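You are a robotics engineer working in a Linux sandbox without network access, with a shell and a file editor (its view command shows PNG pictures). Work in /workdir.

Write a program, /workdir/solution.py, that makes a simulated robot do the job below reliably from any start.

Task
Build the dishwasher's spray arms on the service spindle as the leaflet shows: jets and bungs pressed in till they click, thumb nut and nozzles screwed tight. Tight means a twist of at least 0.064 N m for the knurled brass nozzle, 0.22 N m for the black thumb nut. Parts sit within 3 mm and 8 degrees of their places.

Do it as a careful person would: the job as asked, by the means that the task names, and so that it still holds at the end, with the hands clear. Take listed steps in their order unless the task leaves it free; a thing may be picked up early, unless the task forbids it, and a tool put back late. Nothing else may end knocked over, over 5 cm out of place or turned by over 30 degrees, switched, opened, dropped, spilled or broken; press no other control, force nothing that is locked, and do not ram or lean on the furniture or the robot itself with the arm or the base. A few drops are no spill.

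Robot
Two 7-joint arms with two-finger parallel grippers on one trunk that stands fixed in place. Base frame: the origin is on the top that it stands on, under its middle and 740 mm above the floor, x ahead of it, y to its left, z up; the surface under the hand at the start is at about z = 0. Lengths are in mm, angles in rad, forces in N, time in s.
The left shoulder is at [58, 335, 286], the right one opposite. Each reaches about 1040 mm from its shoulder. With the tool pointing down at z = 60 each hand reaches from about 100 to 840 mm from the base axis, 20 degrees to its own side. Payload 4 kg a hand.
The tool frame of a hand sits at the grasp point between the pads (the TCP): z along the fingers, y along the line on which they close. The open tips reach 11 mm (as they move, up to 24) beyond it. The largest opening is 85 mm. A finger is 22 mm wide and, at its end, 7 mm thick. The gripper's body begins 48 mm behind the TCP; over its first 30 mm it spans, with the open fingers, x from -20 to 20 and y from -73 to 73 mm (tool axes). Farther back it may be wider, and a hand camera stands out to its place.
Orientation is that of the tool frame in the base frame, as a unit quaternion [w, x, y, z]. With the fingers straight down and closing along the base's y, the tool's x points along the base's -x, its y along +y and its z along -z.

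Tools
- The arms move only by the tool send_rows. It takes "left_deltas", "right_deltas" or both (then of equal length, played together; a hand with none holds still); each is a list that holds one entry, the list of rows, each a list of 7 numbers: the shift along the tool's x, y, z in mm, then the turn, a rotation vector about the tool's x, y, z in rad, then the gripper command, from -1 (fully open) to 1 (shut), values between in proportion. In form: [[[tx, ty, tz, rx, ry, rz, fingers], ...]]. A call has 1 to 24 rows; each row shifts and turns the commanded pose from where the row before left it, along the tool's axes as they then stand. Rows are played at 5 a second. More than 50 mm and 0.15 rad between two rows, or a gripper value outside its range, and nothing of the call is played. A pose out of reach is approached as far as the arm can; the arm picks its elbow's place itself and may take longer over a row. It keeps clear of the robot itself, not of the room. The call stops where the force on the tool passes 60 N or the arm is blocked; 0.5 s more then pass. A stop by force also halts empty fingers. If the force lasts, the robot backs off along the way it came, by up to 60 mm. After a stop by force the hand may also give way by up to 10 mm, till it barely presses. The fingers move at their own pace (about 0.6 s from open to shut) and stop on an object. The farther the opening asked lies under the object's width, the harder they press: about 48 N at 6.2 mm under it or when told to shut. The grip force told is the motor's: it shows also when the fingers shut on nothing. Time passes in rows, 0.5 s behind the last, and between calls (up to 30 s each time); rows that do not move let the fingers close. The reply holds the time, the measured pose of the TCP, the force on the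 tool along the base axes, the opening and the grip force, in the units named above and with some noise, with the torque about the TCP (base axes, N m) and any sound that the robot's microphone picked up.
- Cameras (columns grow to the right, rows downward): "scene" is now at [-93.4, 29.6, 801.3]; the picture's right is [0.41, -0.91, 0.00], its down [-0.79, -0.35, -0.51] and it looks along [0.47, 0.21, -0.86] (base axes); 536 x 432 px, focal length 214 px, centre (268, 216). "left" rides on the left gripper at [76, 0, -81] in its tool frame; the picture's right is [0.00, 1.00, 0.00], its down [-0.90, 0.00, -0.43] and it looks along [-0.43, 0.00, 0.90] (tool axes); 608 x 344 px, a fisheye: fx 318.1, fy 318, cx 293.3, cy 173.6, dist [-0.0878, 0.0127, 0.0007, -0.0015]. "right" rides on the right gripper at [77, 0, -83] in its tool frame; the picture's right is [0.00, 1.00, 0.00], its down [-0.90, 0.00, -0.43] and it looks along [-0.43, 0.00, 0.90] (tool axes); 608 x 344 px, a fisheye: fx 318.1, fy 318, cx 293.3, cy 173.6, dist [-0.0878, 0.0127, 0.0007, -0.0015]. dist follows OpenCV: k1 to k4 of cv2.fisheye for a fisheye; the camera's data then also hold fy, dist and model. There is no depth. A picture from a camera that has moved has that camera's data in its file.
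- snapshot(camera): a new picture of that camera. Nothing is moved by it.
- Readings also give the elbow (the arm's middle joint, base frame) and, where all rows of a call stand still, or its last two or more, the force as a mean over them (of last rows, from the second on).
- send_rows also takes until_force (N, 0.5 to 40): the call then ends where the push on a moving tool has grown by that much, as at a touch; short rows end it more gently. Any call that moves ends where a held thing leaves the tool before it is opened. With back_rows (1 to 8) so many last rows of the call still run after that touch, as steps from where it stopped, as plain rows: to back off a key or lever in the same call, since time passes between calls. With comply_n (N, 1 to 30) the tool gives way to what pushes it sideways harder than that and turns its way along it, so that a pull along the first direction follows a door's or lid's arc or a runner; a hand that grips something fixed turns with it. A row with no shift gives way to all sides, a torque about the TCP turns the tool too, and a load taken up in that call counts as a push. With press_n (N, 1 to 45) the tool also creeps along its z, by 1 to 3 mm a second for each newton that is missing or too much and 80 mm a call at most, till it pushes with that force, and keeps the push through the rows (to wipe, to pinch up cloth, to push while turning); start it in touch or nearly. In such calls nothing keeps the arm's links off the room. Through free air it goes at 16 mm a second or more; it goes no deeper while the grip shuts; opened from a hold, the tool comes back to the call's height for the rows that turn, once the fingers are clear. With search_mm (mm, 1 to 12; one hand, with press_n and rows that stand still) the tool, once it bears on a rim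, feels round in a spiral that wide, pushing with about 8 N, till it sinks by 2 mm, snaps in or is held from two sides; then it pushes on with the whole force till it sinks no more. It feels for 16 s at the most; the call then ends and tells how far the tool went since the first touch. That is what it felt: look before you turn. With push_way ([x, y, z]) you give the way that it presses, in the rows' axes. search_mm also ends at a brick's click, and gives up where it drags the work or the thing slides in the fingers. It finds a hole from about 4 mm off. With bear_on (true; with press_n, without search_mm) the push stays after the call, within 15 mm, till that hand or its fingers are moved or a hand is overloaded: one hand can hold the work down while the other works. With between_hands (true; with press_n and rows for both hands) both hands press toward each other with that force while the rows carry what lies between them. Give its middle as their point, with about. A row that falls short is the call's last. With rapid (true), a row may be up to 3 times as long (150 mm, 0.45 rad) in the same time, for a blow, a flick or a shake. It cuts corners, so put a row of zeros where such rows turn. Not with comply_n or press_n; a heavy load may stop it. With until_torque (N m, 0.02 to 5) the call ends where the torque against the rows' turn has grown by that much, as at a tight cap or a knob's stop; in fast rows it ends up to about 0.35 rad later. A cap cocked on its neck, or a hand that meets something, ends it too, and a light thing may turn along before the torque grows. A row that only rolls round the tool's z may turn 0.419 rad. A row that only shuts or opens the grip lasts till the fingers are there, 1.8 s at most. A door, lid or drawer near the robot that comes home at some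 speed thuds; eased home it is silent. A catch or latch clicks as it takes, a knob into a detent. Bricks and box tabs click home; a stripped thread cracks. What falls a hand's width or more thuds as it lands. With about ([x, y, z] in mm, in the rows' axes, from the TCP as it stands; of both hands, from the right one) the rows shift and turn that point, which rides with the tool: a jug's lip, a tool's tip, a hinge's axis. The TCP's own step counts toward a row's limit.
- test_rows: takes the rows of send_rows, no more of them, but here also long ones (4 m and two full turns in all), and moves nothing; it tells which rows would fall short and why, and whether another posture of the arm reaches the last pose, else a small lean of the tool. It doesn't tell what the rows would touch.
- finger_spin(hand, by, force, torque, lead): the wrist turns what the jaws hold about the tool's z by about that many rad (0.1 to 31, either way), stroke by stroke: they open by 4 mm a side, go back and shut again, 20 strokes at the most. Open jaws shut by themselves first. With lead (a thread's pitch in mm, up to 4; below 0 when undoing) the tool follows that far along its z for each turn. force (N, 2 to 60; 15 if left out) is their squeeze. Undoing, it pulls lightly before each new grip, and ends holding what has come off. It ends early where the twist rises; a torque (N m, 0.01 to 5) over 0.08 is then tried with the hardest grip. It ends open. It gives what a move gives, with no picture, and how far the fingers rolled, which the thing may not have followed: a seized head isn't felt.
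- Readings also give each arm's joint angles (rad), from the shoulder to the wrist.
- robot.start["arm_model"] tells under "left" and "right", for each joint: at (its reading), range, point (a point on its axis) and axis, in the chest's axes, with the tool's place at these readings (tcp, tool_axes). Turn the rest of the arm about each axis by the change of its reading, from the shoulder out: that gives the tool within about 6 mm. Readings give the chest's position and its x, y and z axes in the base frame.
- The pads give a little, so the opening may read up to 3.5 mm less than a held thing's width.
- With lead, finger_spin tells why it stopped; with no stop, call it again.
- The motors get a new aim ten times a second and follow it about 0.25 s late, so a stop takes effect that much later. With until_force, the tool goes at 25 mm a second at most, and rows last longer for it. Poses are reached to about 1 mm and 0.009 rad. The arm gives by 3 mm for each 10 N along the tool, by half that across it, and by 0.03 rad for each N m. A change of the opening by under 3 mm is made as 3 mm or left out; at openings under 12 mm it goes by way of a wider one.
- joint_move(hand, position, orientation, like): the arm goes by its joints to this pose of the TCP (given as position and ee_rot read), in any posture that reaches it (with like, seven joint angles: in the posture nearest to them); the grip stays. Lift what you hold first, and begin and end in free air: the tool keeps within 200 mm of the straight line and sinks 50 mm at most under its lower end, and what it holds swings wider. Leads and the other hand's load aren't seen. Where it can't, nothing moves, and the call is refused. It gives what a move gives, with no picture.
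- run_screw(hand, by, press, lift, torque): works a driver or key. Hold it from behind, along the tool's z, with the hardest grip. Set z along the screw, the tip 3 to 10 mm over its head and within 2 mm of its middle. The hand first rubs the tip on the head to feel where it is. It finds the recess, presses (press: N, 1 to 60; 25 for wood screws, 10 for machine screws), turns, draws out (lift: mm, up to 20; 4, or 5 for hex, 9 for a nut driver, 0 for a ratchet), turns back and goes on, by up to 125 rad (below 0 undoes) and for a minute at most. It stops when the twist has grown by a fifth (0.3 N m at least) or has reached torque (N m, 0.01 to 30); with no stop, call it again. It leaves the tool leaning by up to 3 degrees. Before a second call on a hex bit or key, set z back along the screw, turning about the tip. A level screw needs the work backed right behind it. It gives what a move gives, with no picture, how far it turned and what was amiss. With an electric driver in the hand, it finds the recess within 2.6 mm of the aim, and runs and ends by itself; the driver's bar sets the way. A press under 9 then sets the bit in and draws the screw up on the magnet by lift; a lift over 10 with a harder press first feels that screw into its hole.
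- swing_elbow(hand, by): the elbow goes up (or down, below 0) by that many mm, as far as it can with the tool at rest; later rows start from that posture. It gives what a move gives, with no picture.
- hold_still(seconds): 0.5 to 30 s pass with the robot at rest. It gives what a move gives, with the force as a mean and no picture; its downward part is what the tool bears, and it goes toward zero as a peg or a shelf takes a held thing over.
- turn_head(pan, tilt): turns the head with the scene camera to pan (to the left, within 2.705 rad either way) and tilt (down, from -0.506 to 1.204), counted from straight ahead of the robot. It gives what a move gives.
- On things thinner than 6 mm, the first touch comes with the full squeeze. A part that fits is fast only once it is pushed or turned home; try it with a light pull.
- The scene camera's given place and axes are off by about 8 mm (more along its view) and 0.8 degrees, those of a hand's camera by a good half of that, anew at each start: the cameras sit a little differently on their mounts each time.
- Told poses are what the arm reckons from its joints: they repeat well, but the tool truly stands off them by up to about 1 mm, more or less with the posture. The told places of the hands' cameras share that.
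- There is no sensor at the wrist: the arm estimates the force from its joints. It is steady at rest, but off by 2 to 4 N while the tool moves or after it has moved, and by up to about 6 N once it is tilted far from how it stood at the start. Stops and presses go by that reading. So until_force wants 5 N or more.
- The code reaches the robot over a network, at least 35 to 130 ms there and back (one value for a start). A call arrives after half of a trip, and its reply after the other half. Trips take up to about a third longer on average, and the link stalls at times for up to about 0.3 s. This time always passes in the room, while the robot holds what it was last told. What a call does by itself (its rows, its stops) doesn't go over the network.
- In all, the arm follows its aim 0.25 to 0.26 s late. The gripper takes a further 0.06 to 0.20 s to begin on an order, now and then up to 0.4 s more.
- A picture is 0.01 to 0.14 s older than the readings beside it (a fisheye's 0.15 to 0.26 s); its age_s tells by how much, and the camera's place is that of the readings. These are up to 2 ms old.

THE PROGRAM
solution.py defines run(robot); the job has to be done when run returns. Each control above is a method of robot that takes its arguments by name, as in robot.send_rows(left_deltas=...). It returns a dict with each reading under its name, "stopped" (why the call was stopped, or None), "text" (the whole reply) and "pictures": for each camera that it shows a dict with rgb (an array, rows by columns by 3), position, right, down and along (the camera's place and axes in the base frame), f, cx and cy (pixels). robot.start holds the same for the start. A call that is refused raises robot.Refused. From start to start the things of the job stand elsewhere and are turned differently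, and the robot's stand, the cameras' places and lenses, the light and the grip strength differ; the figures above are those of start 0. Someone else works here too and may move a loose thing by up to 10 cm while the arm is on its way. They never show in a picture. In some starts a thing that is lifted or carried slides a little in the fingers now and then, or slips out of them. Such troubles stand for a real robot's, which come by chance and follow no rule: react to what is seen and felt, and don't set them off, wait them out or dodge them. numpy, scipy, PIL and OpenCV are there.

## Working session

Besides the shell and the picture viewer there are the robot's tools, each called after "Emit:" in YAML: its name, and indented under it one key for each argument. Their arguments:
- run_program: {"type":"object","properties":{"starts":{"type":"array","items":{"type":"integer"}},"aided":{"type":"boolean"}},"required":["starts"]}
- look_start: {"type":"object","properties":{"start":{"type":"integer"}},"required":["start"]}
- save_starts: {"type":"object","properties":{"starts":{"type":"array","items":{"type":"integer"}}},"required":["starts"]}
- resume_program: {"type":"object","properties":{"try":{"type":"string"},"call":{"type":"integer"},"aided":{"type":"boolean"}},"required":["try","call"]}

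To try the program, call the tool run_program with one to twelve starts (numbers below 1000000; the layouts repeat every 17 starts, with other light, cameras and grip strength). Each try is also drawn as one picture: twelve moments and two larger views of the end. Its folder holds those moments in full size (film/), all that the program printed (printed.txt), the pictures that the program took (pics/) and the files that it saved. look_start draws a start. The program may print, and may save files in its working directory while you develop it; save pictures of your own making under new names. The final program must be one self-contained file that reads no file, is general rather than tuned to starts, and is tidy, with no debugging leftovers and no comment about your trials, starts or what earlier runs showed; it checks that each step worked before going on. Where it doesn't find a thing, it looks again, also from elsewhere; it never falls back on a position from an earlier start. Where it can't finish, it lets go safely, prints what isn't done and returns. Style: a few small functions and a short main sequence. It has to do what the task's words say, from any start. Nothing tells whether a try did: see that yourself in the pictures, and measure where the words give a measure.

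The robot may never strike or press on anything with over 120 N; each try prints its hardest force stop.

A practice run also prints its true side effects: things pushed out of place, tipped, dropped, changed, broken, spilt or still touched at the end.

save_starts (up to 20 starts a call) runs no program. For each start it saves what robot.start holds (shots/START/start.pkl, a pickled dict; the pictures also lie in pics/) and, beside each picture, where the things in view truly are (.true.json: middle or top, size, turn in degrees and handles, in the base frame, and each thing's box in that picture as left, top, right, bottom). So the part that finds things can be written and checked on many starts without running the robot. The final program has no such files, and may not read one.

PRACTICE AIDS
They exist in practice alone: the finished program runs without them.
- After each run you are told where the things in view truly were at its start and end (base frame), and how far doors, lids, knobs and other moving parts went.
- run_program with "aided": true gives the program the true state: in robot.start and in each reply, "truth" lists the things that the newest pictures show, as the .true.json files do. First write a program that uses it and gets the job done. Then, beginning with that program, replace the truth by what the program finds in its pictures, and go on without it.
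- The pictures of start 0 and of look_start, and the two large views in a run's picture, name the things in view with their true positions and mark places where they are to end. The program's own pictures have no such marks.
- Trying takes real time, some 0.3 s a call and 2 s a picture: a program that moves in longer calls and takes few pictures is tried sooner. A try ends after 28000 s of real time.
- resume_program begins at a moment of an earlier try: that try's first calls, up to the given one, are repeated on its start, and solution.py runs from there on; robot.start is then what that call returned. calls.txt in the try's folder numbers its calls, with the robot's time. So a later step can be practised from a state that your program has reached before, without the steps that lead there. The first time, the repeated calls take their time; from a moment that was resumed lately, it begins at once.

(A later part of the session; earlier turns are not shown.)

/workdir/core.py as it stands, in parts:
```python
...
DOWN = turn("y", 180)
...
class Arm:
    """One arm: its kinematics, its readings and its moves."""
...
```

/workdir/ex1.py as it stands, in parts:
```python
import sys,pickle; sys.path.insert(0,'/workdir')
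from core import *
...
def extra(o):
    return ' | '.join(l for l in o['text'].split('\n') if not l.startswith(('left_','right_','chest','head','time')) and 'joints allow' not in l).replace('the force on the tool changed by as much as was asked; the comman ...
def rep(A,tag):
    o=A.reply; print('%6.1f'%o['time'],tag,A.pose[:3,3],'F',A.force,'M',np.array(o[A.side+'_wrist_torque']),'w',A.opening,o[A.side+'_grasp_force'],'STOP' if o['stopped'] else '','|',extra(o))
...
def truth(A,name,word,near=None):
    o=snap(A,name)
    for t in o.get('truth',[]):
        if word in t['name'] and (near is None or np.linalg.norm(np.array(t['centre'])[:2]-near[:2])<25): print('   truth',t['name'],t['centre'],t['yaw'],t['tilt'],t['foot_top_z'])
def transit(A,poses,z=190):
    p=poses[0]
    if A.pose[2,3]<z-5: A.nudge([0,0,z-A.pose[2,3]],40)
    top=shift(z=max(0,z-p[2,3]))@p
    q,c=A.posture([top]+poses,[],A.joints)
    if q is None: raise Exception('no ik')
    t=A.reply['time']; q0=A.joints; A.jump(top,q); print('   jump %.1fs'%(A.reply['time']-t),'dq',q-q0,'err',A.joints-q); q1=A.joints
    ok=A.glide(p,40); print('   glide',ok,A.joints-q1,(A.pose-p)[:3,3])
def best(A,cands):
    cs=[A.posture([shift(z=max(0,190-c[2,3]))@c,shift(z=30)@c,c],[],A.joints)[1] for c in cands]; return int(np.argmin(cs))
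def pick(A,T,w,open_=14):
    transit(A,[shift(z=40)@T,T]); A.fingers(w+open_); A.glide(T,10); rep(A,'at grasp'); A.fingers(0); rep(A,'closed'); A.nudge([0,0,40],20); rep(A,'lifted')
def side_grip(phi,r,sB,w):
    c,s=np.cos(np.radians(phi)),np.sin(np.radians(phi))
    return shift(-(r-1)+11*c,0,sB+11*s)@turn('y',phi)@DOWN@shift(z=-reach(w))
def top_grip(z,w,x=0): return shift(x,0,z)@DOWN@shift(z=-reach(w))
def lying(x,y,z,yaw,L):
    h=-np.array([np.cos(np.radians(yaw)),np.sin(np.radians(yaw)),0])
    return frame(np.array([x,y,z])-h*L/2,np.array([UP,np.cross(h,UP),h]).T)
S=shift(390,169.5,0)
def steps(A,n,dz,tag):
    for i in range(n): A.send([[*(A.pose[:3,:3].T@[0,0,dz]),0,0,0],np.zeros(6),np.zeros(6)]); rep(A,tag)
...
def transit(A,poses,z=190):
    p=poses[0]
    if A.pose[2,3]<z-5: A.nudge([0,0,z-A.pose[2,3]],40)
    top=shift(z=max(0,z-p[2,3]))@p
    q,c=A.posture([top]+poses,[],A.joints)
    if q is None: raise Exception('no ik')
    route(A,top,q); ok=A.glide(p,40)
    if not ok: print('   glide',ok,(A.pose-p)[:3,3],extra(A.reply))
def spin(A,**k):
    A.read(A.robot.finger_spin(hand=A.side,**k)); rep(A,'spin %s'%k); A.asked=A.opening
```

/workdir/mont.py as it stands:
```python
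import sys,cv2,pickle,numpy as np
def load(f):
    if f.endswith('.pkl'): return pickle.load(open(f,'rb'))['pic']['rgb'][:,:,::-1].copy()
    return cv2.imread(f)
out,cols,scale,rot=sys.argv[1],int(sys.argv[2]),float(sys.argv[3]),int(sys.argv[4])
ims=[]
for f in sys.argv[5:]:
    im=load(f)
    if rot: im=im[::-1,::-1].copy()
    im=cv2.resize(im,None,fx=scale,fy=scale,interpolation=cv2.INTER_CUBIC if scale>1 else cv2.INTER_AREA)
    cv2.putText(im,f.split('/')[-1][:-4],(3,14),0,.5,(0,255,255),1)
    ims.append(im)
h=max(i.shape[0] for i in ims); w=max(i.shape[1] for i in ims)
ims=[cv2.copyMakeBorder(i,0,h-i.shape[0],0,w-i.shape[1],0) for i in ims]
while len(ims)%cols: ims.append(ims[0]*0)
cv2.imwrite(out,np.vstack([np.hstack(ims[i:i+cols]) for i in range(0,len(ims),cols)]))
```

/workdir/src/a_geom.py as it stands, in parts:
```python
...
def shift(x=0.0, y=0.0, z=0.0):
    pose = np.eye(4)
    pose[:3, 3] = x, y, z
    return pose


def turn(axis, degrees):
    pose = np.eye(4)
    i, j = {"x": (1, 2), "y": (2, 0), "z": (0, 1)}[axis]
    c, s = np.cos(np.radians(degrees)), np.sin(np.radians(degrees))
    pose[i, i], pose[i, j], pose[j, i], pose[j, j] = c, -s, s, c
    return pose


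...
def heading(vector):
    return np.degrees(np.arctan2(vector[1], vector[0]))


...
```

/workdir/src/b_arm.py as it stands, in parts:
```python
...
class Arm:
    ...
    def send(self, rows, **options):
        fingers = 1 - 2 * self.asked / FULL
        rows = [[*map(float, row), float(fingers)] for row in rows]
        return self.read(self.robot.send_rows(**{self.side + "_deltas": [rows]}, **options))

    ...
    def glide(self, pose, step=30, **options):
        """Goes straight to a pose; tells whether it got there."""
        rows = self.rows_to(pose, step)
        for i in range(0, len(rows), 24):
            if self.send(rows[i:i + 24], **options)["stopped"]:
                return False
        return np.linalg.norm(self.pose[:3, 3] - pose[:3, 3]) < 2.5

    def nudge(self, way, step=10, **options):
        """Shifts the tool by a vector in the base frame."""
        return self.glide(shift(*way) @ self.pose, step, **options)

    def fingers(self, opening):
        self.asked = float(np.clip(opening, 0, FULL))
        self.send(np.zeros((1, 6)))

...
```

```bash
cd /workdir; tail -4 runs/013_start1/calls.txt
cat > solution.py <<'E'
import sys; sys.path.insert(0,'/workdir')
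from ex1 import *
def run(robot):
    L=Arm(robot,'left'); R=Arm(robot,'right'); L.asked=L.opening
    transit(L,[shift(300,560,330)@DOWN],z=250)
    P=lying(386,-223,9.4,-16,25); G=side_grip(62,9.4,10,18.8)
    T=P@G
    transit(R,[shift(z=40)@T,T]); R.fingers(34); truth(R,'noz_hover','nozzle'); R.glide(T,10); rep(R,'at grasp'); R.fingers(0); rep(R,'closed'); R.nudge([0,0,40],20); rep(R,'lifted')
    truth(R,'noz_lift','nozzle')
    D=S@shift(-85,0,103)@turn('z',-100)@G
    transit(R,[shift(z=25)@D,D],z=220); truth(R,'noz_over','nozzle',np.array([305,170]))
    R.glide(shift(z=4)@D,10); truth(R,'noz_near','nozzle',np.array([305,170]))
    steps(R,10,-1,'down'); truth(R,'noz_in','nozzle',np.array([305,170]))
E
```

```text
183 433.7 s finger_spin
184 433.8 s snapshot
185 434.9 s send_rows
186 435.0 s snapshot
```

Emit:
resume_program:
  try: "runs/013_start1"
  call: 186
  aided: true

```text
start 1: the program crashed; ended at 448 s after 3 calls; force stops 0; side effects: none; picture: runs/014_start1/film.png
truly, at the start (base frame, mm): bearing ring middle [395.0, -112.0, 5.0], turned -52.0 degrees; grey wash arm middle [210.0, 134.0, 11.0], turned -86.0 degrees; spacer sleeve middle [279.0, 108.0, 15.0], turned 171.0 degrees; steel rinse arm middle [311.0, -192.0, 7.0], turned 90.0 degrees; blue jet middle [302.0, 234.0, 8.0], turned 123.0 degrees; blue jet middle [273.0, 544.0, 8.0], turned 40.0 degrees; blue jet middle [418.0, 278.0, 16.0], turned -94.0 degrees; blue jet middle [295.0, 331.0, 8.0], turned -122.0 degrees; blue jet middle [441.0, 207.0, 16.0], turned 14.0 degrees; blue jet middle [425.0, 99.0, 16.0], turned 98.0 degrees; red bung middle [384.0, 547.0, 11.0], turned -129.0 degrees; red bung middle [190.0, 375.0, 11.0], turned 110.0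 degrees; knurled brass nozzle middle [422.0, -26.0, 9.0], turned 105.0 degrees; knurled brass nozzle middle [386.0, -223.0, 10.0], turned 164.0 degrees; black thumb nut middle [317.0, -42.0, 9.0], turned 148.0 degrees; spray arm leaflet middle [632.0, 286.0, 133.0], turned -82.0 degrees
truly, at the end (base frame, mm): grey wash arm middle [390.0, 170.0, 48.0], turned -90.0 degrees; spacer sleeve middle [390.0, 170.0, 74.0], turned 135.0 degrees; steel rinse arm middle [390.0, 170.0, 96.0], turned -180.0 degrees; blue jet middle [389.0, 283.0, 63.0], turned -120.0 degrees; blue jet middle [273.0, 544.0, 8.0], turned 40.0 degrees; blue jet middle [418.0, 278.0, 16.0], turned -94.0 degrees; blue jet middle [295.0, 331.0, 8.0], turned -122.0 degrees; blue jet middle [441.0, 207.0, 16.0], turned 14.0 degrees; blue jet middle [425.0, 99.0, 16.0], turned 98.0 degrees; red bung middle [389.0, 316.0, 61.0], turned 121.0 degrees; red bung middle [190.0, 375.0, 11.0], turned 110.0 degrees; knurled brass nozzle middle [422.0, -26.0, 9.0], turned 105.0 degrees; knurled brass nozzle middle [386.0, -223.0, 10.0], turned 164.0 degrees; black thumb nut middle [390.0, 170.0, 112.0], turned -160.0 degrees; small blue beaker rack middle [312.0, -620.0, 57.0], turned -90.0 degrees; long divider middle [335.0, -422.0, 36.0], turned 0.0 degrees
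Traceback (most recent call last):
  File "solution.py", line 8, in run
    transit(R,[shift(z=40)@T,T]); R.fingers(34); truth(R,'noz_hover','nozzle'); R.glide(T,10); rep(R,'at grasp'); R.fingers(0); rep(R,'closed'); R.nudge([0,0,40],20); rep(R,'lifted')
    ~~~~~~~^^^^^^^^^^^^^^^^^^^^^
  File "/workdir/ex1.py", line 47, in transit
    if q is None: raise Exception('no ik')
                  ^^^^^^^^^^^^^^^^^^^^^^^^
Exception: no ik
```

```bash
cd /workdir; cat > solution.py <<'E'
import sys; sys.path.insert(0,'/workdir')
from ex1 import *
def run(robot):
    R=Arm(robot,'left'); R.asked=R.opening
    P=lying(386,-223,9.4,-16,25); G=side_grip(62,9.4,10,18.8)
    T=P@G
    transit(R,[shift(z=40)@T,T],z=230); R.fingers(34); truth(R,'noz_hover','nozzle'); R.glide(T,10); rep(R,'at grasp'); R.fingers(0); rep(R,'closed'); R.nudge([0,0,40],20); rep(R,'lifted')
    truth(R,'noz_lift','nozzle')
    Ds=[S@shift(-85,0,103)@turn('z',a)@G for a in range(60,301,10)]
    D=Ds[best(R,Ds)]; print(heading(-D[:3,2]))
    transit(R,[shift(z=25)@D,D],z=230); truth(R,'noz_over','nozzle',np.array([305,170]))
    R.glide(shift(z=4)@D,10); truth(R,'noz_near','nozzle',np.array([305,170]))
    steps(R,10,-1,'down'); truth(R,'noz_in','nozzle',np.array([305,170]))
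E
```

```text
(no output)
```

Emit:
resume_program:
  try: "runs/013_start1"
  call: 186
  aided: true

```text
start 1: the program ran to its end; ended at 471 s after 30 calls; force stops 0; side effects: wa nozzle1 is still touched; picture: runs/015_start1/film.png
truly, at the start (base frame, mm): bearing ring middle [395.0, -112.0, 5.0], turned -52.0 degrees; grey wash arm middle [210.0, 134.0, 11.0], turned -86.0 degrees; spacer sleeve middle [279.0, 108.0, 15.0], turned 171.0 degrees; steel rinse arm middle [311.0, -192.0, 7.0], turned 90.0 degrees; blue jet middle [302.0, 234.0, 8.0], turned 123.0 degrees; blue jet middle [273.0, 544.0, 8.0], turned 40.0 degrees; blue jet middle [418.0, 278.0, 16.0], turned -94.0 degrees; blue jet middle [295.0, 331.0, 8.0], turned -122.0 degrees; blue jet middle [441.0, 207.0, 16.0], turned 14.0 degrees; blue jet middle [425.0, 99.0, 16.0], turned 98.0 degrees; red bung middle [384.0, 547.0, 11.0], turned -129.0 degrees; red bung middle [190.0, 375.0, 11.0], turned 110.0 degrees; knurled brass nozzle middle [422.0, -26.0, 9.0], turned 105.0 degrees; knurled brass nozzle middle [386.0, -223.0, 10.0], turned 164.0 degrees; black thumb nut middle [317.0, -42.0, 9.0], turned 148.0 degrees; spray arm leaflet middle [632.0, 286.0, 133.0], turned -82.0 degrees
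truly, at the end (base frame, mm): grey wash arm middle [390.0, 170.0, 48.0], turned -90.0 degrees; spacer sleeve middle [390.0, 170.0, 74.0], turned 135.0 degrees; steel rinse arm middle [390.0, 170.0, 96.0], turned -180.0 degrees; blue jet middle [418.0, 278.0, 16.0], turned -94.0 degrees; blue jet middle [295.0, 331.0, 8.0], turned -122.0 degrees; blue jet middle [441.0, 207.0, 16.0], turned 14.0 degrees; blue jet middle [425.0, 99.0, 16.0], turned 98.0 degrees; red bung middle [190.0, 375.0, 11.0], turned 110.0 degrees; knurled brass nozzle middle [422.0, -26.0, 9.0], turned 105.0 degrees; knurled brass nozzle middle [307.0, 170.0, 111.0], turned 60.0 degrees; black thumb nut middle [390.0, 170.0, 112.0], turned -161.0 degrees; small blue beaker rack middle [312.0, -620.0, 57.0], turned -90.0 degrees; long divider middle [335.0, -422.0, 36.0], turned 0.0 degrees; spray arm leaflet middle [655.0, 285.0, 133.0], turned -77.0 degrees; short divider middle [335.0, -370.0, 36.0], turned 0.0 degrees; hold-down grid middle [475.0, -620.0, 14.0], turned -90.0 degrees
   truth knurled brass nozzle [422.0, -26.0, 9.0] 105.0 90 [-2.0, 21.0]
   truth knurled brass nozzle [386.0, -223.0, 10.0] 164.0 90 [0.0, 19.0]
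 445.9 at grasp [ 368.4 -217.9   27.3] F [ 0.3 -1.   0.3] M [ 0.21 -0.16  0.07] w 34.0 0.2  | 
 447.0 closed [ 368.3 -217.8   27.3] F [ 0.4 -0.9  0.2] M [ 0.19 -0.14  0.07] w 18.8 45.1  | 
 448.2 lifted [ 368.8 -218.3   67.7] F [ 0.   1.4 -1.7] M [-0.19 -0.15  0.02] w 18.8 46.1  | 
   truth knurled brass nozzle [422.0, -26.0, 9.0] 105.0 90 [-2.0, 21.0]
   truth knurled brass nozzle [387.0, -223.0, 50.0] 76.0 90 [40.0, 59.0]
59.99999999999999
LOW PATH [[ 370.02 -217.33  230.21]
 [ 411.97   26.12  143.69]
 [ 342.77  152.88  149.21]
 [ 314.02  185.12  230.  ]]
   truth knurled brass nozzle [305.0, 170.0, 140.0] 61.0 1 [127.0, 153.0]
   truth knurled brass nozzle [305.0, 170.0, 119.0] 61.0 1 [107.0, 132.0]
 460.0 down [314.  185.1 137. ] F [-3.3  1.4  0.7] M [ 0.32 -0.17  0.78] w 18.8 45.6  | 
 461.1 down [314.1 185.2 135.9] F [-3.1  1.3  0.8] M [ 0.34 -0.15  0.77] w 18.8 46.0  | 
 462.3 down [314.4 185.1 134.9] F [-3.   0.8  1.2] M [ 0.43 -0.12  0.74] w 18.8 46.2  | 
 463.5 down [314.1 185.3 133.7] F [-2.8  1.3  1.7] M [ 0.48 -0.22  0.77] w 18.8 45.7  | 
 464.6 down [314.5 185.  133.2] F [-1.3  1.   3.8] M [ 0.41 -0.23  0.73] w 18.8 46.7  | 
 465.8 down [314.6 185.  133. ] F [-0.3  1.4  5.2] M [ 0.39 -0.23  0.73] w 18.8 46.0  | 
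 467.0 down [315.  184.9 132.5] F [0.1 1.2 7.3] M [ 0.39 -0.28  0.8 ] w 18.8 46.2  | 
 468.1 down [315.1 185.  132.2] F [ 0.8 -0.3 10.3] M [ 0.3  -0.26  0.81] w 18.8 45.7  | 
 469.3 down [315.3 184.9 132. ] F [ 1.2 -0.3 12.9] M [ 0.26 -0.25  0.82] w 18.8 46.0  | 
 470.5 down [316.1 184.6 130.1] F [ 2.4 -2.   8.5] M [ 0.4  -0.39  0.76] w 18.8 45.4  | 
   truth knurled brass nozzle [307.0, 170.0, 111.0] 60.0 0 [99.0, 124.0]
```

```bash
cd /workdir; tail -2 runs/015_start1/calls.txt; python - <<'E'
import json,glob,collections
d=collections.defaultdict(set)
for s in range(17):
    for f in glob.glob(f'shots/{s}/pics/*.true.json'):
        t=json.load(open(f))
        t=t if isinstance(t,list) else t.get('things',t)
        for x in t: d[x['name']].add(tuple(x['size']))
for k,v in d.items(): print(k,v)
print(x)
E
python mont.py tmp/m.png 2 1.3 0 runs/015_start1/noz_hover.pkl runs/015_start1/noz_over.pkl runs/015_start1/noz_near.pkl runs/015_start1/noz_in.pkl
```

```text
215 470.5 s send_rows
216 470.5 s snapshot
bearing ring {(34.0, 34.0, 9.0)}
grey wash arm {(324.0, 41.0, 22.0)}
spacer sleeve {(25.0, 25.0, 30.0)}
steel rinse arm {(200.0, 27.0, 14.0)}
blue jet {(16.0, 16.0, 23.0)}
red bung {(21.0, 21.0, 22.0)}
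knurled brass nozzle {(19.0, 19.0, 25.0)}
black thumb nut {(34.0, 34.0, 18.0)}
short divider {(131.0, 4.0, 56.0)}
spray arm leaflet {(420.0, 193.0, 265.0)}
long divider {(199.0, 4.0, 56.0)}
{'name': 'spray arm leaflet', 'centre': [658.0, 181.0, 133.0], 'size': [420.0, 193.0, 265.0], 'yaw': -92.0, 'tilt': 0, 'foot_top_z': [0.0, 265.0], 'box': [38, 175, 372, 394]}
```

View /workdir/tmp/m.png

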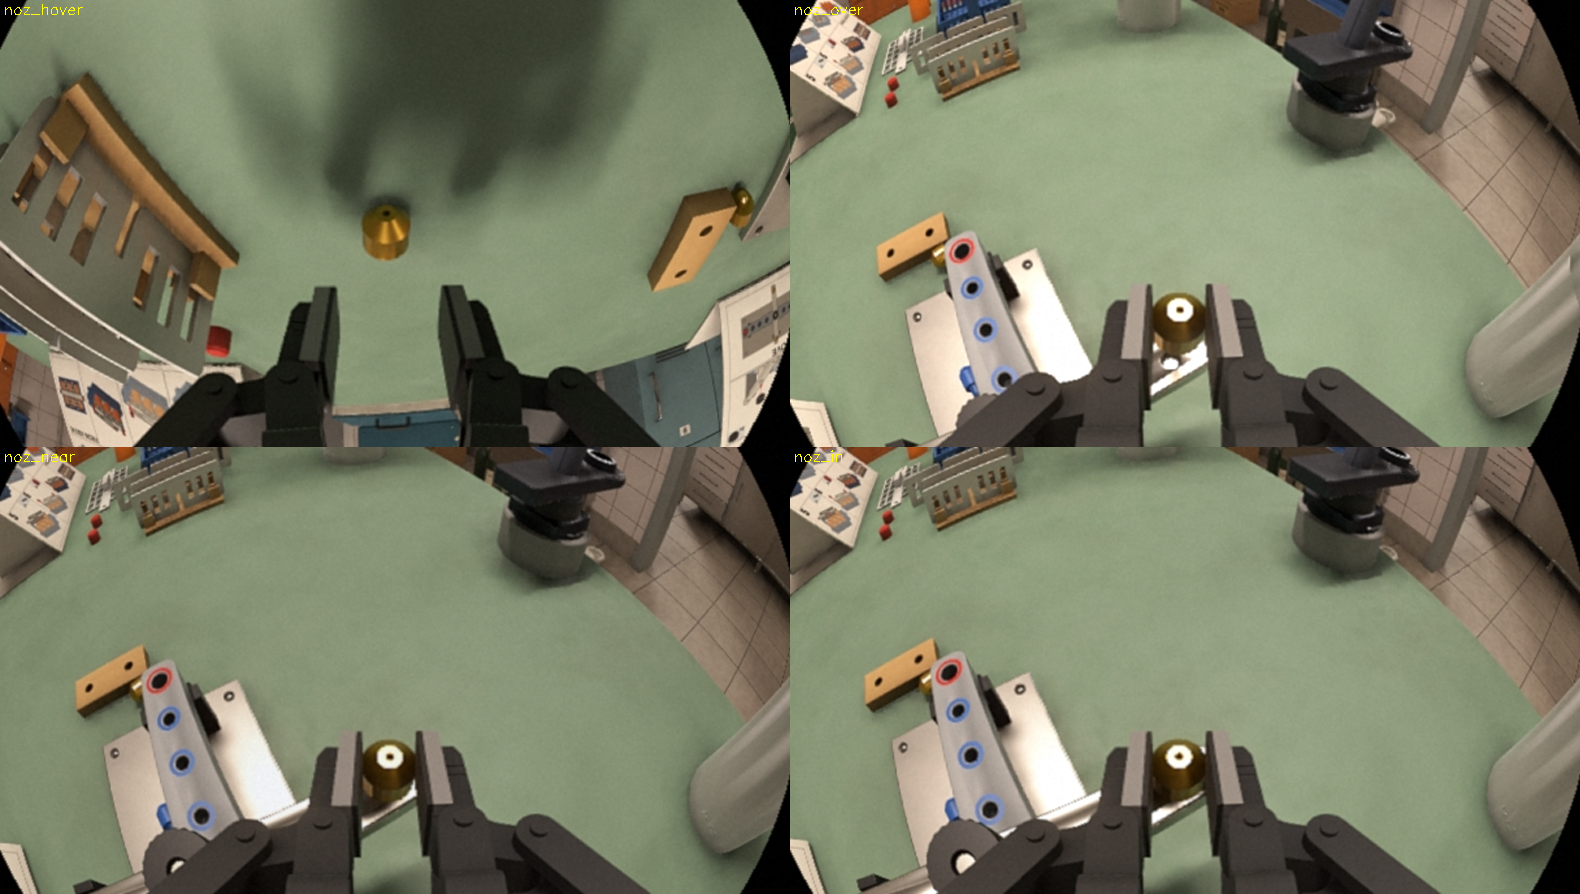

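```bash
cd /workdir; cat > solution.py <<'E'
import sys; sys.path.insert(0,'/workdir')
from ex1 import *
N=np.array([305,170])
def run(robot):
    R=Arm(robot,'left'); R.asked=0
    steps(R,2,-1,'down'); truth(R,'noz_in','nozzle',N)
    R.fingers(32); rep(R,'open'); truth(R,'noz_rel','nozzle',N)
    R.nudge([0,0,40],20); truth(R,'noz_up','nozzle',N)
    Ts=[shift(307,169.7,99)@turn('z',a)@top_grip(9,18.8) for a in range(0,360,30)]
    T=Ts[best(R,Ts)]
    transit(R,[shift(z=40)@T,T],z=200); truth(R,'noz_top','nozzle',N); R.glide(T,10); rep(R,'at')
    for i in range(4):
        spin(R,by=6.28,force=10,lead=1.0,torque=.1); truth(R,'noz%d'%i,'nozzle',N)
        if R.reply['stopped']: break
    R.nudge([0,0,40],20); truth(R,'noz_end','nozzle',N)
E
```

```text
(no output)
```

Emit:
resume_program:
  try: "runs/015_start1"
  call: 216
  aided: true

```text
start 1: the program ran to its end; ended at 586 s after 21 calls; force stops 0; side effects: none; picture: runs/016_start1/film.png
truly, at the start (base frame, mm): bearing ring middle [395.0, -112.0, 5.0], turned -52.0 degrees; grey wash arm middle [210.0, 134.0, 11.0], turned -86.0 degrees; spacer sleeve middle [279.0, 108.0, 15.0], turned 171.0 degrees; steel rinse arm middle [311.0, -192.0, 7.0], turned 90.0 degrees; blue jet middle [302.0, 234.0, 8.0], turned 123.0 degrees; blue jet middle [273.0, 544.0, 8.0], turned 40.0 degrees; blue jet middle [418.0, 278.0, 16.0], turned -94.0 degrees; blue jet middle [295.0, 331.0, 8.0], turned -122.0 degrees; blue jet middle [441.0, 207.0, 16.0], turned 14.0 degrees; blue jet middle [425.0, 99.0, 16.0], turned 98.0 degrees; red bung middle [384.0, 547.0, 11.0], turned -129.0 degrees; red bung middle [190.0, 375.0, 11.0], turned 110.0 degrees; knurled brass nozzle middle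 [422.0, -26.0, 9.0], turned 105.0 degrees; knurled brass nozzle middle [386.0, -223.0, 10.0], turned 164.0 degrees; black thumb nut middle [317.0, -42.0, 9.0], turned 148.0 degrees; spray arm leaflet middle [632.0, 286.0, 133.0], turned -82.0 degrees
truly, at the end (base frame, mm): grey wash arm middle [390.0, 170.0, 48.0], turned -90.0 degrees; spacer sleeve middle [390.0, 170.0, 74.0], turned 135.0 degrees; steel rinse arm middle [390.0, 170.0, 96.0], turned 180.0 degrees; blue jet middle [389.0, 283.0, 63.0], turned -120.0 degrees; blue jet middle [273.0, 544.0, 8.0], turned 40.0 degrees; blue jet middle [418.0, 278.0, 16.0], turned -94.0 degrees; blue jet middle [295.0, 331.0, 8.0], turned -122.0 degrees; blue jet middle [441.0, 207.0, 16.0], turned 14.0 degrees; blue jet middle [425.0, 99.0, 16.0], turned 98.0 degrees; red bung middle [389.0, 316.0, 61.0], turned 121.0 degrees; red bung middle [190.0, 375.0, 11.0], turned 110.0 degrees; knurled brass nozzle middle [422.0, -26.0, 9.0], turned 105.0 degrees; knurled brass nozzle middle [307.0, 170.0, 109.0], turned 66.0 degrees; black thumb nut middle [390.0, 170.0, 112.0], turned -160.0 degrees; small blue beaker rack middle [312.0, -620.0, 57.0], turned -90.0 degrees; long divider middle [335.0, -422.0, 36.0], turned 0.0 degrees
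 471.7 down [316.1 184.9 130.2] F [ 2.6 -0.4 11.5] M [ 0.39 -0.37  0.76] w 18.8 46.3  | 
 472.9 down [316.1 184.9 130.2] F [ 2.7 -0.1 14. ] M [ 0.37 -0.34  0.76] w 18.8 46.0  | 
   truth knurled brass nozzle [307.0, 170.0, 111.0] 60.0 0 [99.0, 124.0]
 474.4 open [316.  184.9 130.1] F [-2.8  1.1  2.3] M [ 0.54 -0.38  0.67] w 32.5 0.1  | 
   truth knurled brass nozzle [307.0, 170.0, 112.0] 60.0 0 [99.0, 124.0]
   truth knurled brass nozzle [307.0, 170.0, 112.0] 60.0 0 [99.0, 124.0]
   truth knurled brass nozzle [307.0, 170.0, 112.0] 60.0 0 [99.0, 124.0]
 482.9 at [306.5 169.6 131.6] F [-0.4  0.3  0.1] M [ 0.05 -0.04  0.29] w 32.5 0.0  | 
 515.9 spin {'by': 6.28, 'force': 10, 'lead': 1.0, 'torque': 0.1} [307.6 169.1 132.2] F [-1.4  0.2 -1.5] M [-0.13 -0.18  0.2 ] w 28.4 0.0  | fingers rolled: 6.283 | strokes: 4
   truth knurled brass nozzle [307.0, 170.0, 111.0] 60.0 0 [98.0, 123.0]
 547.5 spin {'by': 6.28, 'force': 10, 'lead': 1.0, 'torque': 0.1} [307.5 169.3 131.1] F [-2.3  0.5 -1.1] M [ 0.13 -0.26  0.03] w 28.4 0.0  | fingers rolled: 6.283 | strokes: 4
   truth knurled brass nozzle [307.0, 170.0, 110.0] 60.0 0 [97.0, 122.0]
 585.1 spin {'by': 6.28, 'force': 10, 'lead': 1.0, 'torque': 0.1} [307.5 169.7 131. ] F [-0.1  0.3 -2.7] M [-0.02 -0.02  0.07] w 28.4 0.1 STOP | fingers rolled: 5.707 | strokes: 5 | stopped: the twist at the wrist rose to the torque asked for
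   truth knurled brass nozzle [307.0, 170.0, 109.0] 66.0 0 [96.0, 121.0]
   truth knurled brass nozzle [307.0, 170.0, 109.0] 66.0 0 [96.0, 121.0]
```

```bash
cd /workdir; tail -2 runs/016_start1/calls.txt; cat > solution.py <<'E'
import sys,time; sys.path.insert(0,'/workdir')
from ex1 import *
N=np.array([305,170])
def run(robot):
    R=Arm(robot,'left'); R.asked=R.opening
    t=time.time(); t0=R.reply['time']
    R.nudge([0,0,-40],20)
    for tq in (.1,.13,.16,.2,.26,.35,.5):
        spin(R,by=1.5,force=10,lead=1.0,torque=tq); truth(R,'noz','nozzle',N)
        if not R.reply['stopped']: break
    R.nudge([0,0,60],20)
    Ts=[shift(390,169.5,103)@turn('z',a)@top_grip(4,34) for a in range(0,360,30)]
    T=Ts[best(R,Ts)]; R.fingers(48)
    transit(R,[shift(z=40)@T,T],z=200); R.glide(T,10); rep(R,'at')
    for tq in (.3,.4,.5,.65,.8,1.1,1.5):
        spin(R,by=1.5,force=15,lead=1.5,torque=tq); truth(R,'nut','nut')
        if not R.reply['stopped']: break
    print('real',time.time()-t,'sim',R.reply['time']-t0)
E
```

```text
236 586.3 s send_rows
237 586.4 s snapshot
```

Emit:
resume_program:
  try: "runs/016_start1"
  call: 237
  aided: true

```text
start 1: the program ran to its end; ended at 744 s after 32 calls; force stops 0; side effects: none; picture: runs/017_start1/film.png
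truly, at the start (base frame, mm): bearing ring middle [395.0, -112.0, 5.0], turned -52.0 degrees; grey wash arm middle [210.0, 134.0, 11.0], turned -86.0 degrees; spacer sleeve middle [279.0, 108.0, 15.0], turned 171.0 degrees; steel rinse arm middle [311.0, -192.0, 7.0], turned 90.0 degrees; blue jet middle [302.0, 234.0, 8.0], turned 123.0 degrees; blue jet middle [273.0, 544.0, 8.0], turned 40.0 degrees; blue jet middle [418.0, 278.0, 16.0], turned -94.0 degrees; blue jet middle [295.0, 331.0, 8.0], turned -122.0 degrees; blue jet middle [441.0, 207.0, 16.0], turned 14.0 degrees; blue jet middle [425.0, 99.0, 16.0], turned 98.0 degrees; red bung middle [384.0, 547.0, 11.0], turned -129.0 degrees; red bung middle [190.0, 375.0, 11.0], turned 110.0 degrees; knurled brass nozzle middle [422.0, -26.0, 9.0], turned 105.0 degrees; knurled brass nozzle middle [386.0, -223.0, 10.0], turned 164.0 degrees; black thumb nut middle [317.0, -42.0, 9.0], turned 148.0 degrees; spray arm leaflet middle [632.0, 286.0, 133.0], turned -82.0 degrees
truly, at the end (base frame, mm): grey wash arm middle [390.0, 170.0, 48.0], turned -90.0 degrees; spacer sleeve middle [390.0, 170.0, 74.0], turned 134.0 degrees; steel rinse arm middle [390.0, 170.0, 96.0], turned 180.0 degrees; blue jet middle [390.0, 283.0, 63.0], turned -120.0 degrees; blue jet middle [273.0, 544.0, 8.0], turned 40.0 degrees; blue jet middle [418.0, 278.0, 16.0], turned -94.0 degrees; blue jet middle [295.0, 331.0, 8.0], turned -122.0 degrees; blue jet middle [441.0, 207.0, 16.0], turned 14.0 degrees; blue jet middle [425.0, 99.0, 16.0], turned 98.0 degrees; red bung middle [390.0, 316.0, 61.0], turned 121.0 degrees; red bung middle [190.0, 375.0, 11.0], turned 110.0 degrees; knurled brass nozzle middle [422.0, -26.0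, 9.0], turned 105.0 degrees; knurled brass nozzle middle [307.0, 170.0, 109.0], turned 60.0 degrees; black thumb nut middle [390.0, 170.0, 112.0], turned -177.0 degrees; spray arm leaflet middle [655.0, 285.0, 133.0], turned -77.0 degrees; small blue beaker rack middle [312.0, -620.0, 57.0], turned -90.0 degrees
0]
 642.4 spin {'by': 1.5, 'force': 10, 'lead': 1.0, 'torque': 0.26} [307.3 169.6 130.4] F [ 0.  -0.9 -0.8] M [0.28 0.07 0.05] w 28.1 0.1 STOP | fingers rolled: 0.035 | strokes: 2 | stopped: the twist at the wrist rose to the torque asked for
   truth knurled brass nozzle [307.0, 170.0, 109.0] 64.0 0 [96.0, 121.0]
 654.3 spin {'by': 1.5, 'force': 10, 'lead': 1.0, 'torque': 0.35} [307.1 169.6 130.4] F [-1.1 -0.9  0.3] M [ 0.19 -0.31  0.07] w 28.4 0.0 STOP | fingers rolled: 0.192 | strokes: 2 | stopped: the twist at the wrist rose to the torque asked for
   truth knurled brass nozzle [307.0, 170.0, 109.0] 64.0 0 [96.0, 121.0]
 663.7 spin {'by': 1.5, 'force': 10, 'lead': 1.0, 'torque': 0.5} [306.9 169.7 130.6] F [ 0.5 -0.5 -0.3] M [0.24 0.27 0.06] w 28.4 0.0  | fingers rolled: 1.501 | strokes: 2
   truth knurled brass nozzle [307.0, 170.0, 109.0] 60.0 0 [96.0, 121.0]
 673.8 at [390.3 170.  130. ] F [0.3 0.7 0. ] M [-0.04 -0.01  0.27] w 48.4 0.0  | 
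 685.8 spin {'by': 1.5, 'force': 15, 'lead': 1.5, 'torque': 0.3} [390.2 169.7 129.4] F [ 0.3 -1.2 -0.3] M [0.25 0.31 0.08] w 49.6 0.1 STOP | fingers rolled: 0.017 | strokes: 2 | stopped: the twist at the wrist rose to the torque asked for
   truth black thumb nut [390.0, 170.0, 112.0] -174.0 0 [103.0, 121.0]
 697.6 spin {'by': 1.5, 'force': 15, 'lead': 1.5, 'torque': 0.4} [390.4 169.7 128.9] F [-0.7 -1.1 -0.6] M [ 0.2  -0.09  0.06] w 48.4 0.1 STOP | fingers rolled: 0.017 | strokes: 2 | stopped: the twist at the wrist rose to the torque asked for
   truth black thumb nut [390.0, 170.0, 112.0] -175.0 0 [103.0, 121.0]
 709.5 spin {'by': 1.5, 'force': 15, 'lead': 1.5, 'torque': 0.5} [390.4 169.4 128.4] F [-1.1 -1.3 -1.3] M [ 0.3  -0.34  0.09] w 48.8 0.0 STOP | fingers rolled: 0.017 | strokes: 2 | stopped: the twist at the wrist rose to the torque asked for
   truth black thumb nut [390.0, 170.0, 112.0] -175.0 0 [103.0, 121.0]
 721.3 spin {'by': 1.5, 'force': 15, 'lead': 1.5, 'torque': 0.65} [391.2 169.5 128.4] F [-1.5 -0.6 -0.6] M [ 0.17 -0.39  0.15] w 48.8 0.0 STOP | fingers rolled: 0.017 | strokes: 2 | stopped: the twist at the wrist rose to the torque asked for
   truth black thumb nut [390.0, 170.0, 112.0] -175.0 0 [103.0, 121.0]
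 744.1 spin {'by': 1.5, 'force': 15, 'lead': 1.5, 'torque': 0.8} [390.1 169.4 128.8] F [-0.2 -1.6 -1. ] M [0.33 0.13 0.13] w 48.8 0.1  | fingers rolled: 1.501 | strokes: 3
   truth black thumb nut [390.0, 170.0, 112.0] -177.0 0 [103.0, 121.0]
real 220.82900834083557 sim 157.70000000000005
```

```bash
cd /workdir; cut -c1-250 runs/017_start1/printed.txt | head -14; cat > solution.py <<'E'
import sys,time; sys.path.insert(0,'/workdir')
from ex1 import *
def tr(A):
    o=A.robot.snapshot(camera=A.side)
    return [t['yaw'] for t in o['truth'] if 'nut' in t['name']]
def run(robot):
    R=Arm(robot,'left'); R.asked=R.opening
    R.nudge([0,0,-60],20); print(tr(R)); R.fingers(0); rep(R,'shut'); print(tr(R))
    for d in [.04]*10+[-.04]*16:
        R.send([[0,0,0,0,0,d],np.zeros(6),np.zeros(6)]); print('%.1f'%heading(R.pose[:3,0]),R.reply['left_wrist_torque'],R.opening,tr(R),extra(R.reply))
E
```

```text
 598.1 spin {'by': 1.5, 'force': 10, 'lead': 1.0, 'torque': 0.1} [307.1 169.3 130.7] F [-1.1 -0.6  0.5] M [ 0.07 -0.14  0.09] w 28.4 0.1 STOP | fingers rolled: 0.035 | strokes: 2 | stopped: the twist at the wrist rose to the torque asked for
   truth knurled brass nozzle [307.0, 170.0, 109.0] 63.0 0 [96.0, 121.0]
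 609.1 spin {'by': 1.5, 'force': 10, 'lead': 1.0, 'torque': 0.13} [307.1 169.4 130.6] F [ 0.1  0.2 -1. ] M [-0.02  0.02  0.14] w 28.1 0.1 STOP | fingers rolled: 0.035 | strokes: 2 | stopped: the twist at the wrist rose to the torque asked for
   truth knurled brass nozzle [307.0, 170.0, 109.0] 63.0 0 [96.0, 121.0]
 620.3 spin {'by': 1.5, 'force': 10, 'lead': 1.0, 'torque': 0.16} [307.  169.4 130.5] F [-0.7  0.1 -0.8] M [-0.06 -0.16  0.01] w 28.4 0.1 STOP | fingers rolled: 0.035 | strokes: 2 | stopped: the twist at the wrist rose to the torque asked for
   truth knurled brass nozzle [307.0, 170.0, 109.0] 62.0 0 [96.0, 121.0]
 630.9 spin {'by': 1.5, 'force': 10, 'lead': 1.0, 'torque': 0.2} [307.1 169.6 130.4] F [-0.6  0.3  0. ] M [ 0.1  -0.05  0.03] w 28.4 0.2 STOP | fingers rolled: 0.035 | strokes: 2 | stopped: the twist at the wrist rose to the torque asked for
   truth knurled brass nozzle [307.0, 170.0, 109.0] 63.0 0 [96.0, 121.0]
 642.4 spin {'by': 1.5, 'force': 10, 'lead': 1.0, 'torque': 0.26} [307.3 169.6 130.4] F [ 0.  -0.9 -0.8] M [0.28 0.07 0.05] w 28.1 0.1 STOP | fingers rolled: 0.035 | strokes: 2 | stopped: the twist at the wrist rose to the torque asked for
   truth knurled brass nozzle [307.0, 170.0, 109.0] 64.0 0 [96.0, 121.0]
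 654.3 spin {'by': 1.5, 'force': 10, 'lead': 1.0, 'torque': 0.35} [307.1 169.6 130.4] F [-1.1 -0.9  0.3] M [ 0.19 -0.31  0.07] w 28.4 0.0 STOP | fingers rolled: 0.192 | strokes: 2 | stopped: the twist at the wrist rose to the torque asked for
   truth knurled brass nozzle [307.0, 170.0, 109.0] 64.0 0 [96.0, 121.0]
 663.7 spin {'by': 1.5, 'force': 10, 'lead': 1.0, 'torque': 0.5} [306.9 169.7 130.6] F [ 0.5 -0.5 -0.3] M [0.24 0.27 0.06] w 28.4 0.0  | fingers rolled: 1.501 | strokes: 2
   truth knurled brass nozzle [307.0, 170.0, 109.0] 60.0 0 [96.0, 121.0]
```

Emit:
resume_program:
  try: "runs/013_start1"
  call: 186
  aided: true

```text
start 1: the program ran to its end; ended at 471 s after 56 calls; force stops 0; side effects: wa nut is still touched; picture: runs/018_start1/film.png
truly, at the start (base frame, mm): bearing ring middle [395.0, -112.0, 5.0], turned -52.0 degrees; grey wash arm middle [210.0, 134.0, 11.0], turned -86.0 degrees; spacer sleeve middle [279.0, 108.0, 15.0], turned 171.0 degrees; steel rinse arm middle [311.0, -192.0, 7.0], turned 90.0 degrees; blue jet middle [302.0, 234.0, 8.0], turned 123.0 degrees; blue jet middle [273.0, 544.0, 8.0], turned 40.0 degrees; blue jet middle [418.0, 278.0, 16.0], turned -94.0 degrees; blue jet middle [295.0, 331.0, 8.0], turned -122.0 degrees; blue jet middle [441.0, 207.0, 16.0], turned 14.0 degrees; blue jet middle [425.0, 99.0, 16.0], turned 98.0 degrees; red bung middle [384.0, 547.0, 11.0], turned -129.0 degrees; red bung middle [190.0, 375.0, 11.0], turned 110.0 degrees; knurled brass nozzle middle [422.0, -26.0, 9.0], turned 105.0 degrees; knurled brass nozzle middle [386.0, -223.0, 10.0], turned 164.0 degrees; black thumb nut middle [317.0, -42.0, 9.0], turned 148.0 degrees; spray arm leaflet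 middle [632.0, 286.0, 133.0], turned -82.0 degrees
truly, at the end (base frame, mm): grey wash arm middle [390.0, 170.0, 48.0], turned -90.0 degrees; spacer sleeve middle [390.0, 170.0, 74.0], turned 135.0 degrees; steel rinse arm middle [390.0, 170.0, 96.0], turned -180.0 degrees; blue jet middle [389.0, 283.0, 63.0], turned -120.0 degrees; blue jet middle [273.0, 544.0, 8.0], turned 40.0 degrees; blue jet middle [418.0, 278.0, 16.0], turned -94.0 degrees; blue jet middle [295.0, 331.0, 8.0], turned -122.0 degrees; blue jet middle [441.0, 207.0, 16.0], turned 14.0 degrees; blue jet middle [425.0, 99.0, 16.0], turned 98.0 degrees; red bung middle [389.0, 316.0, 61.0], turned 121.0 degrees; red bung middle [190.0, 375.0, 11.0], turned 110.0 degrees; knurled brass nozzle middle [422.0, -26.0, 9.0], turned 105.0 degrees; knurled brass nozzle middle [386.0, -223.0, 10.0], turned 164.0 degrees; black thumb nut middle [390.0, 170.0, 112.0], turned -148.0 degrees; spray arm leaflet middle [655.0, 285.0, 133.0], turned -77.0 degrees; small blue beaker rack middle [312.0, -620.0, 57.0], turned -90.0 degrees
[-160.0]
 438.1 shut [390.  169.2 130.9] F [ 0.4 -0.9  0.4] M [0.22 0.1  0.27] w 32.8 45.6  | 
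[-160.0]
-115.6 [0.1, -0.02, 0.55] 32.8 [-161.0] 
-118.0 [0.09, -0.48, 0.55] 32.8 [-163.0] 
-120.2 [-0.04, -0.34, 0.48] 32.8 [-164.0] 
-122.6 [-0.34, -0.39, 0.5] 32.8 [-166.0] 
-124.5 [0.03, 0.04, 0.68] 33.2 [-167.0] 
-126.8 [0.14, 0.27, 0.77] 33.2 [-169.0] 
-129.1 [0.17, 0.36, 0.77] 33.2 [-171.0] 
-131.1 [-0.7, -0.2, 0.74] 33.2 [-172.0] 
-134.1 [-0.45, -0.16, 0.37] 33.5 [-173.0] 
-136.0 [-0.05, -0.18, 0.81] 33.5 [-173.0] 
-135.3 [-0.18, -0.38, -0.08] 33.5 [-173.0] 
-132.5 [-0.19, -0.28, 0.08] 33.2 [-173.0] 
-130.6 [0.5, 0.17, 0.07] 33.2 [-173.0] 
-128.6 [-0.26, -0.39, -0.25] 32.8 [-173.0] 
-126.7 [0.23, 0.09, -0.39] 32.8 [-172.0] 
-124.2 [0.23, -0.38, -0.36] 33.2 [-171.0] 
-121.8 [0.47, 0.32, -0.26] 33.2 [-169.0] 
-119.6 [0.06, -0.58, -0.42] 33.2 [-167.0] 
-117.1 [-0.19, -0.51, -0.33] 33.2 [-165.0] 
-114.7 [0.09, 0.36, -0.1] 33.2 [-163.0] 
-112.6 [0.04, -0.07, -0.37] 33.2 [-161.0] 
-110.0 [-0.12, -0.45, -0.4] 33.2 [-158.0] 
-107.7 [-0.23, -0.4, -0.31] 33.2 [-156.0] 
-105.2 [0.04, -0.26, -0.12] 33.2 [-153.0] 
-102.8 [0.02, 0.33, -0.15] 33.2 [-150.0] 
-100.7 [0.03, -0.41, -0.21] 33.2 [-148.0]
```

```bash
cd /workdir; cat runs/010_start1/printed.txt | cut -c1-200; tail -32 runs/010_start1/calls.txt; cat > solution.py <<'E'
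import time
def run(robot):
    t=time.time()
    for i in range(4):
        robot.send_rows(left_deltas=[[[0,0,(-1)**i*2,0,0,0,-1]]*24])
    t1=time.time()
    for i in range(5): o=robot.snapshot(camera='left')
    t2=time.time()
    for i in range(3): o=robot.snapshot(camera='scene')
    print(t%1000,t1-t,t2-t1,time.time()-t2,o['time'])
E
```

```text
[ 0.01  0.2   0.01 -0.02  0.03  0.1  -0.15]
   truth blue jet [390.0, 283.0, 107.0] -120.0 0 [95.0, 119.0]
 103.6 above [381.1 265.9  88.4] F [ 0.4 -0.4  1.7] M [-0.47  0.32  0.14] w 15.9 45.9  | 
   truth blue jet [390.0, 283.0, 75.0] -120.0 0 [64.0, 87.0]
 106.2 touch [380.8 265.7  76.9] F [-0.2 -0.2  1.2] M [-0.38  0.15  0.02] w 15.9 46.0 STOP | stopped in row 8 (left hand): FORCE
   truth blue jet [391.0, 283.0, 64.0] -120.0 0 [52.0, 75.0]
 107.4 push [380.4 265.9  76.8] F [ 0.1 -0.5  5.1] M [-0.27  0.07  0.13] w 15.9 45.8  | 
 108.6 push [380.4 266.   76.7] F [-0.3 -1.1  7.7] M [-0.25  0.07  0.08] w 15.9 45.6  | 
 109.7 push [380.5 266.   76.6] F [-0.4 -1.3 10. ] M [-0.23  0.05  0.09] w 15.9 45.9  | 
 110.9 push [380.6 266.   76.5] F [-0.9 -2.  14.7] M [-0.14  0.02  0.07] w 15.9 45.7  | 
 112.1 push [380.6 265.9  76.4] F [-1.4 -2.3 17.1] M [-0.1   0.    0.07] w 15.9 45.7  | 
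 113.2 push [380.8 265.8  76.3] F [-1.8 -2.9 21.3] M [-0.05 -0.02  0.08] w 15.9 45.7  | 
 114.4 push [380.8 265.8  76.3] F [-1.9 -3.4 24. ] M [-0.02 -0.02  0.12] w 15.9 45.8  | 
 115.5 push [380.8 265.7  76.2] F [-2.  -3.8 26.2] M [ 0.05 -0.05  0.06] w 15.9 46.1  | 
 116.7 push [380.7 265.7  76.2] F [ 0.1 -3.9 30.7] M [-0.02 -0.05  0.15] w 15.9 45.8  | 
 117.9 push [380.7 265.7  76.1] F [ 0.2 -4.  32.9] M [-0.1  -0.03  0.19] w 15.9 45.7  | 
   truth blue jet [390.0, 283.0, 63.0] -120.0 1 [52.0, 75.0]
48 79.0 s send_rows
49 81.1 s joint_move
50 82.6 s send_rows
51 83.6 s send_rows
52 85.1 s send_rows
53 86.3 s send_rows
54 87.5 s send_rows
55 87.5 s snapshot
56 89.1 s send_rows
57 91.1 s joint_move
58 93.1 s joint_move
59 95.0 s joint_move
60 97.0 s joint_move
61 99.0 s joint_move
62 101.0 s joint_move
63 102.1 s send_rows
64 102.2 s snapshot
65 103.6 s send_rows
66 103.7 s snapshot
67 106.2 s send_rows
68 106.2 s snapshot
69 107.4 s send_rows
70 108.6 s send_rows
71 109.7 s send_rows
72 110.9 s send_rows
73 112.1 s send_rows
74 113.2 s send_rows
75 114.4 s send_rows
76 115.5 s send_rows
77 116.7 s send_rows
78 117.9 s send_rows
79 117.9 s snapshot
```

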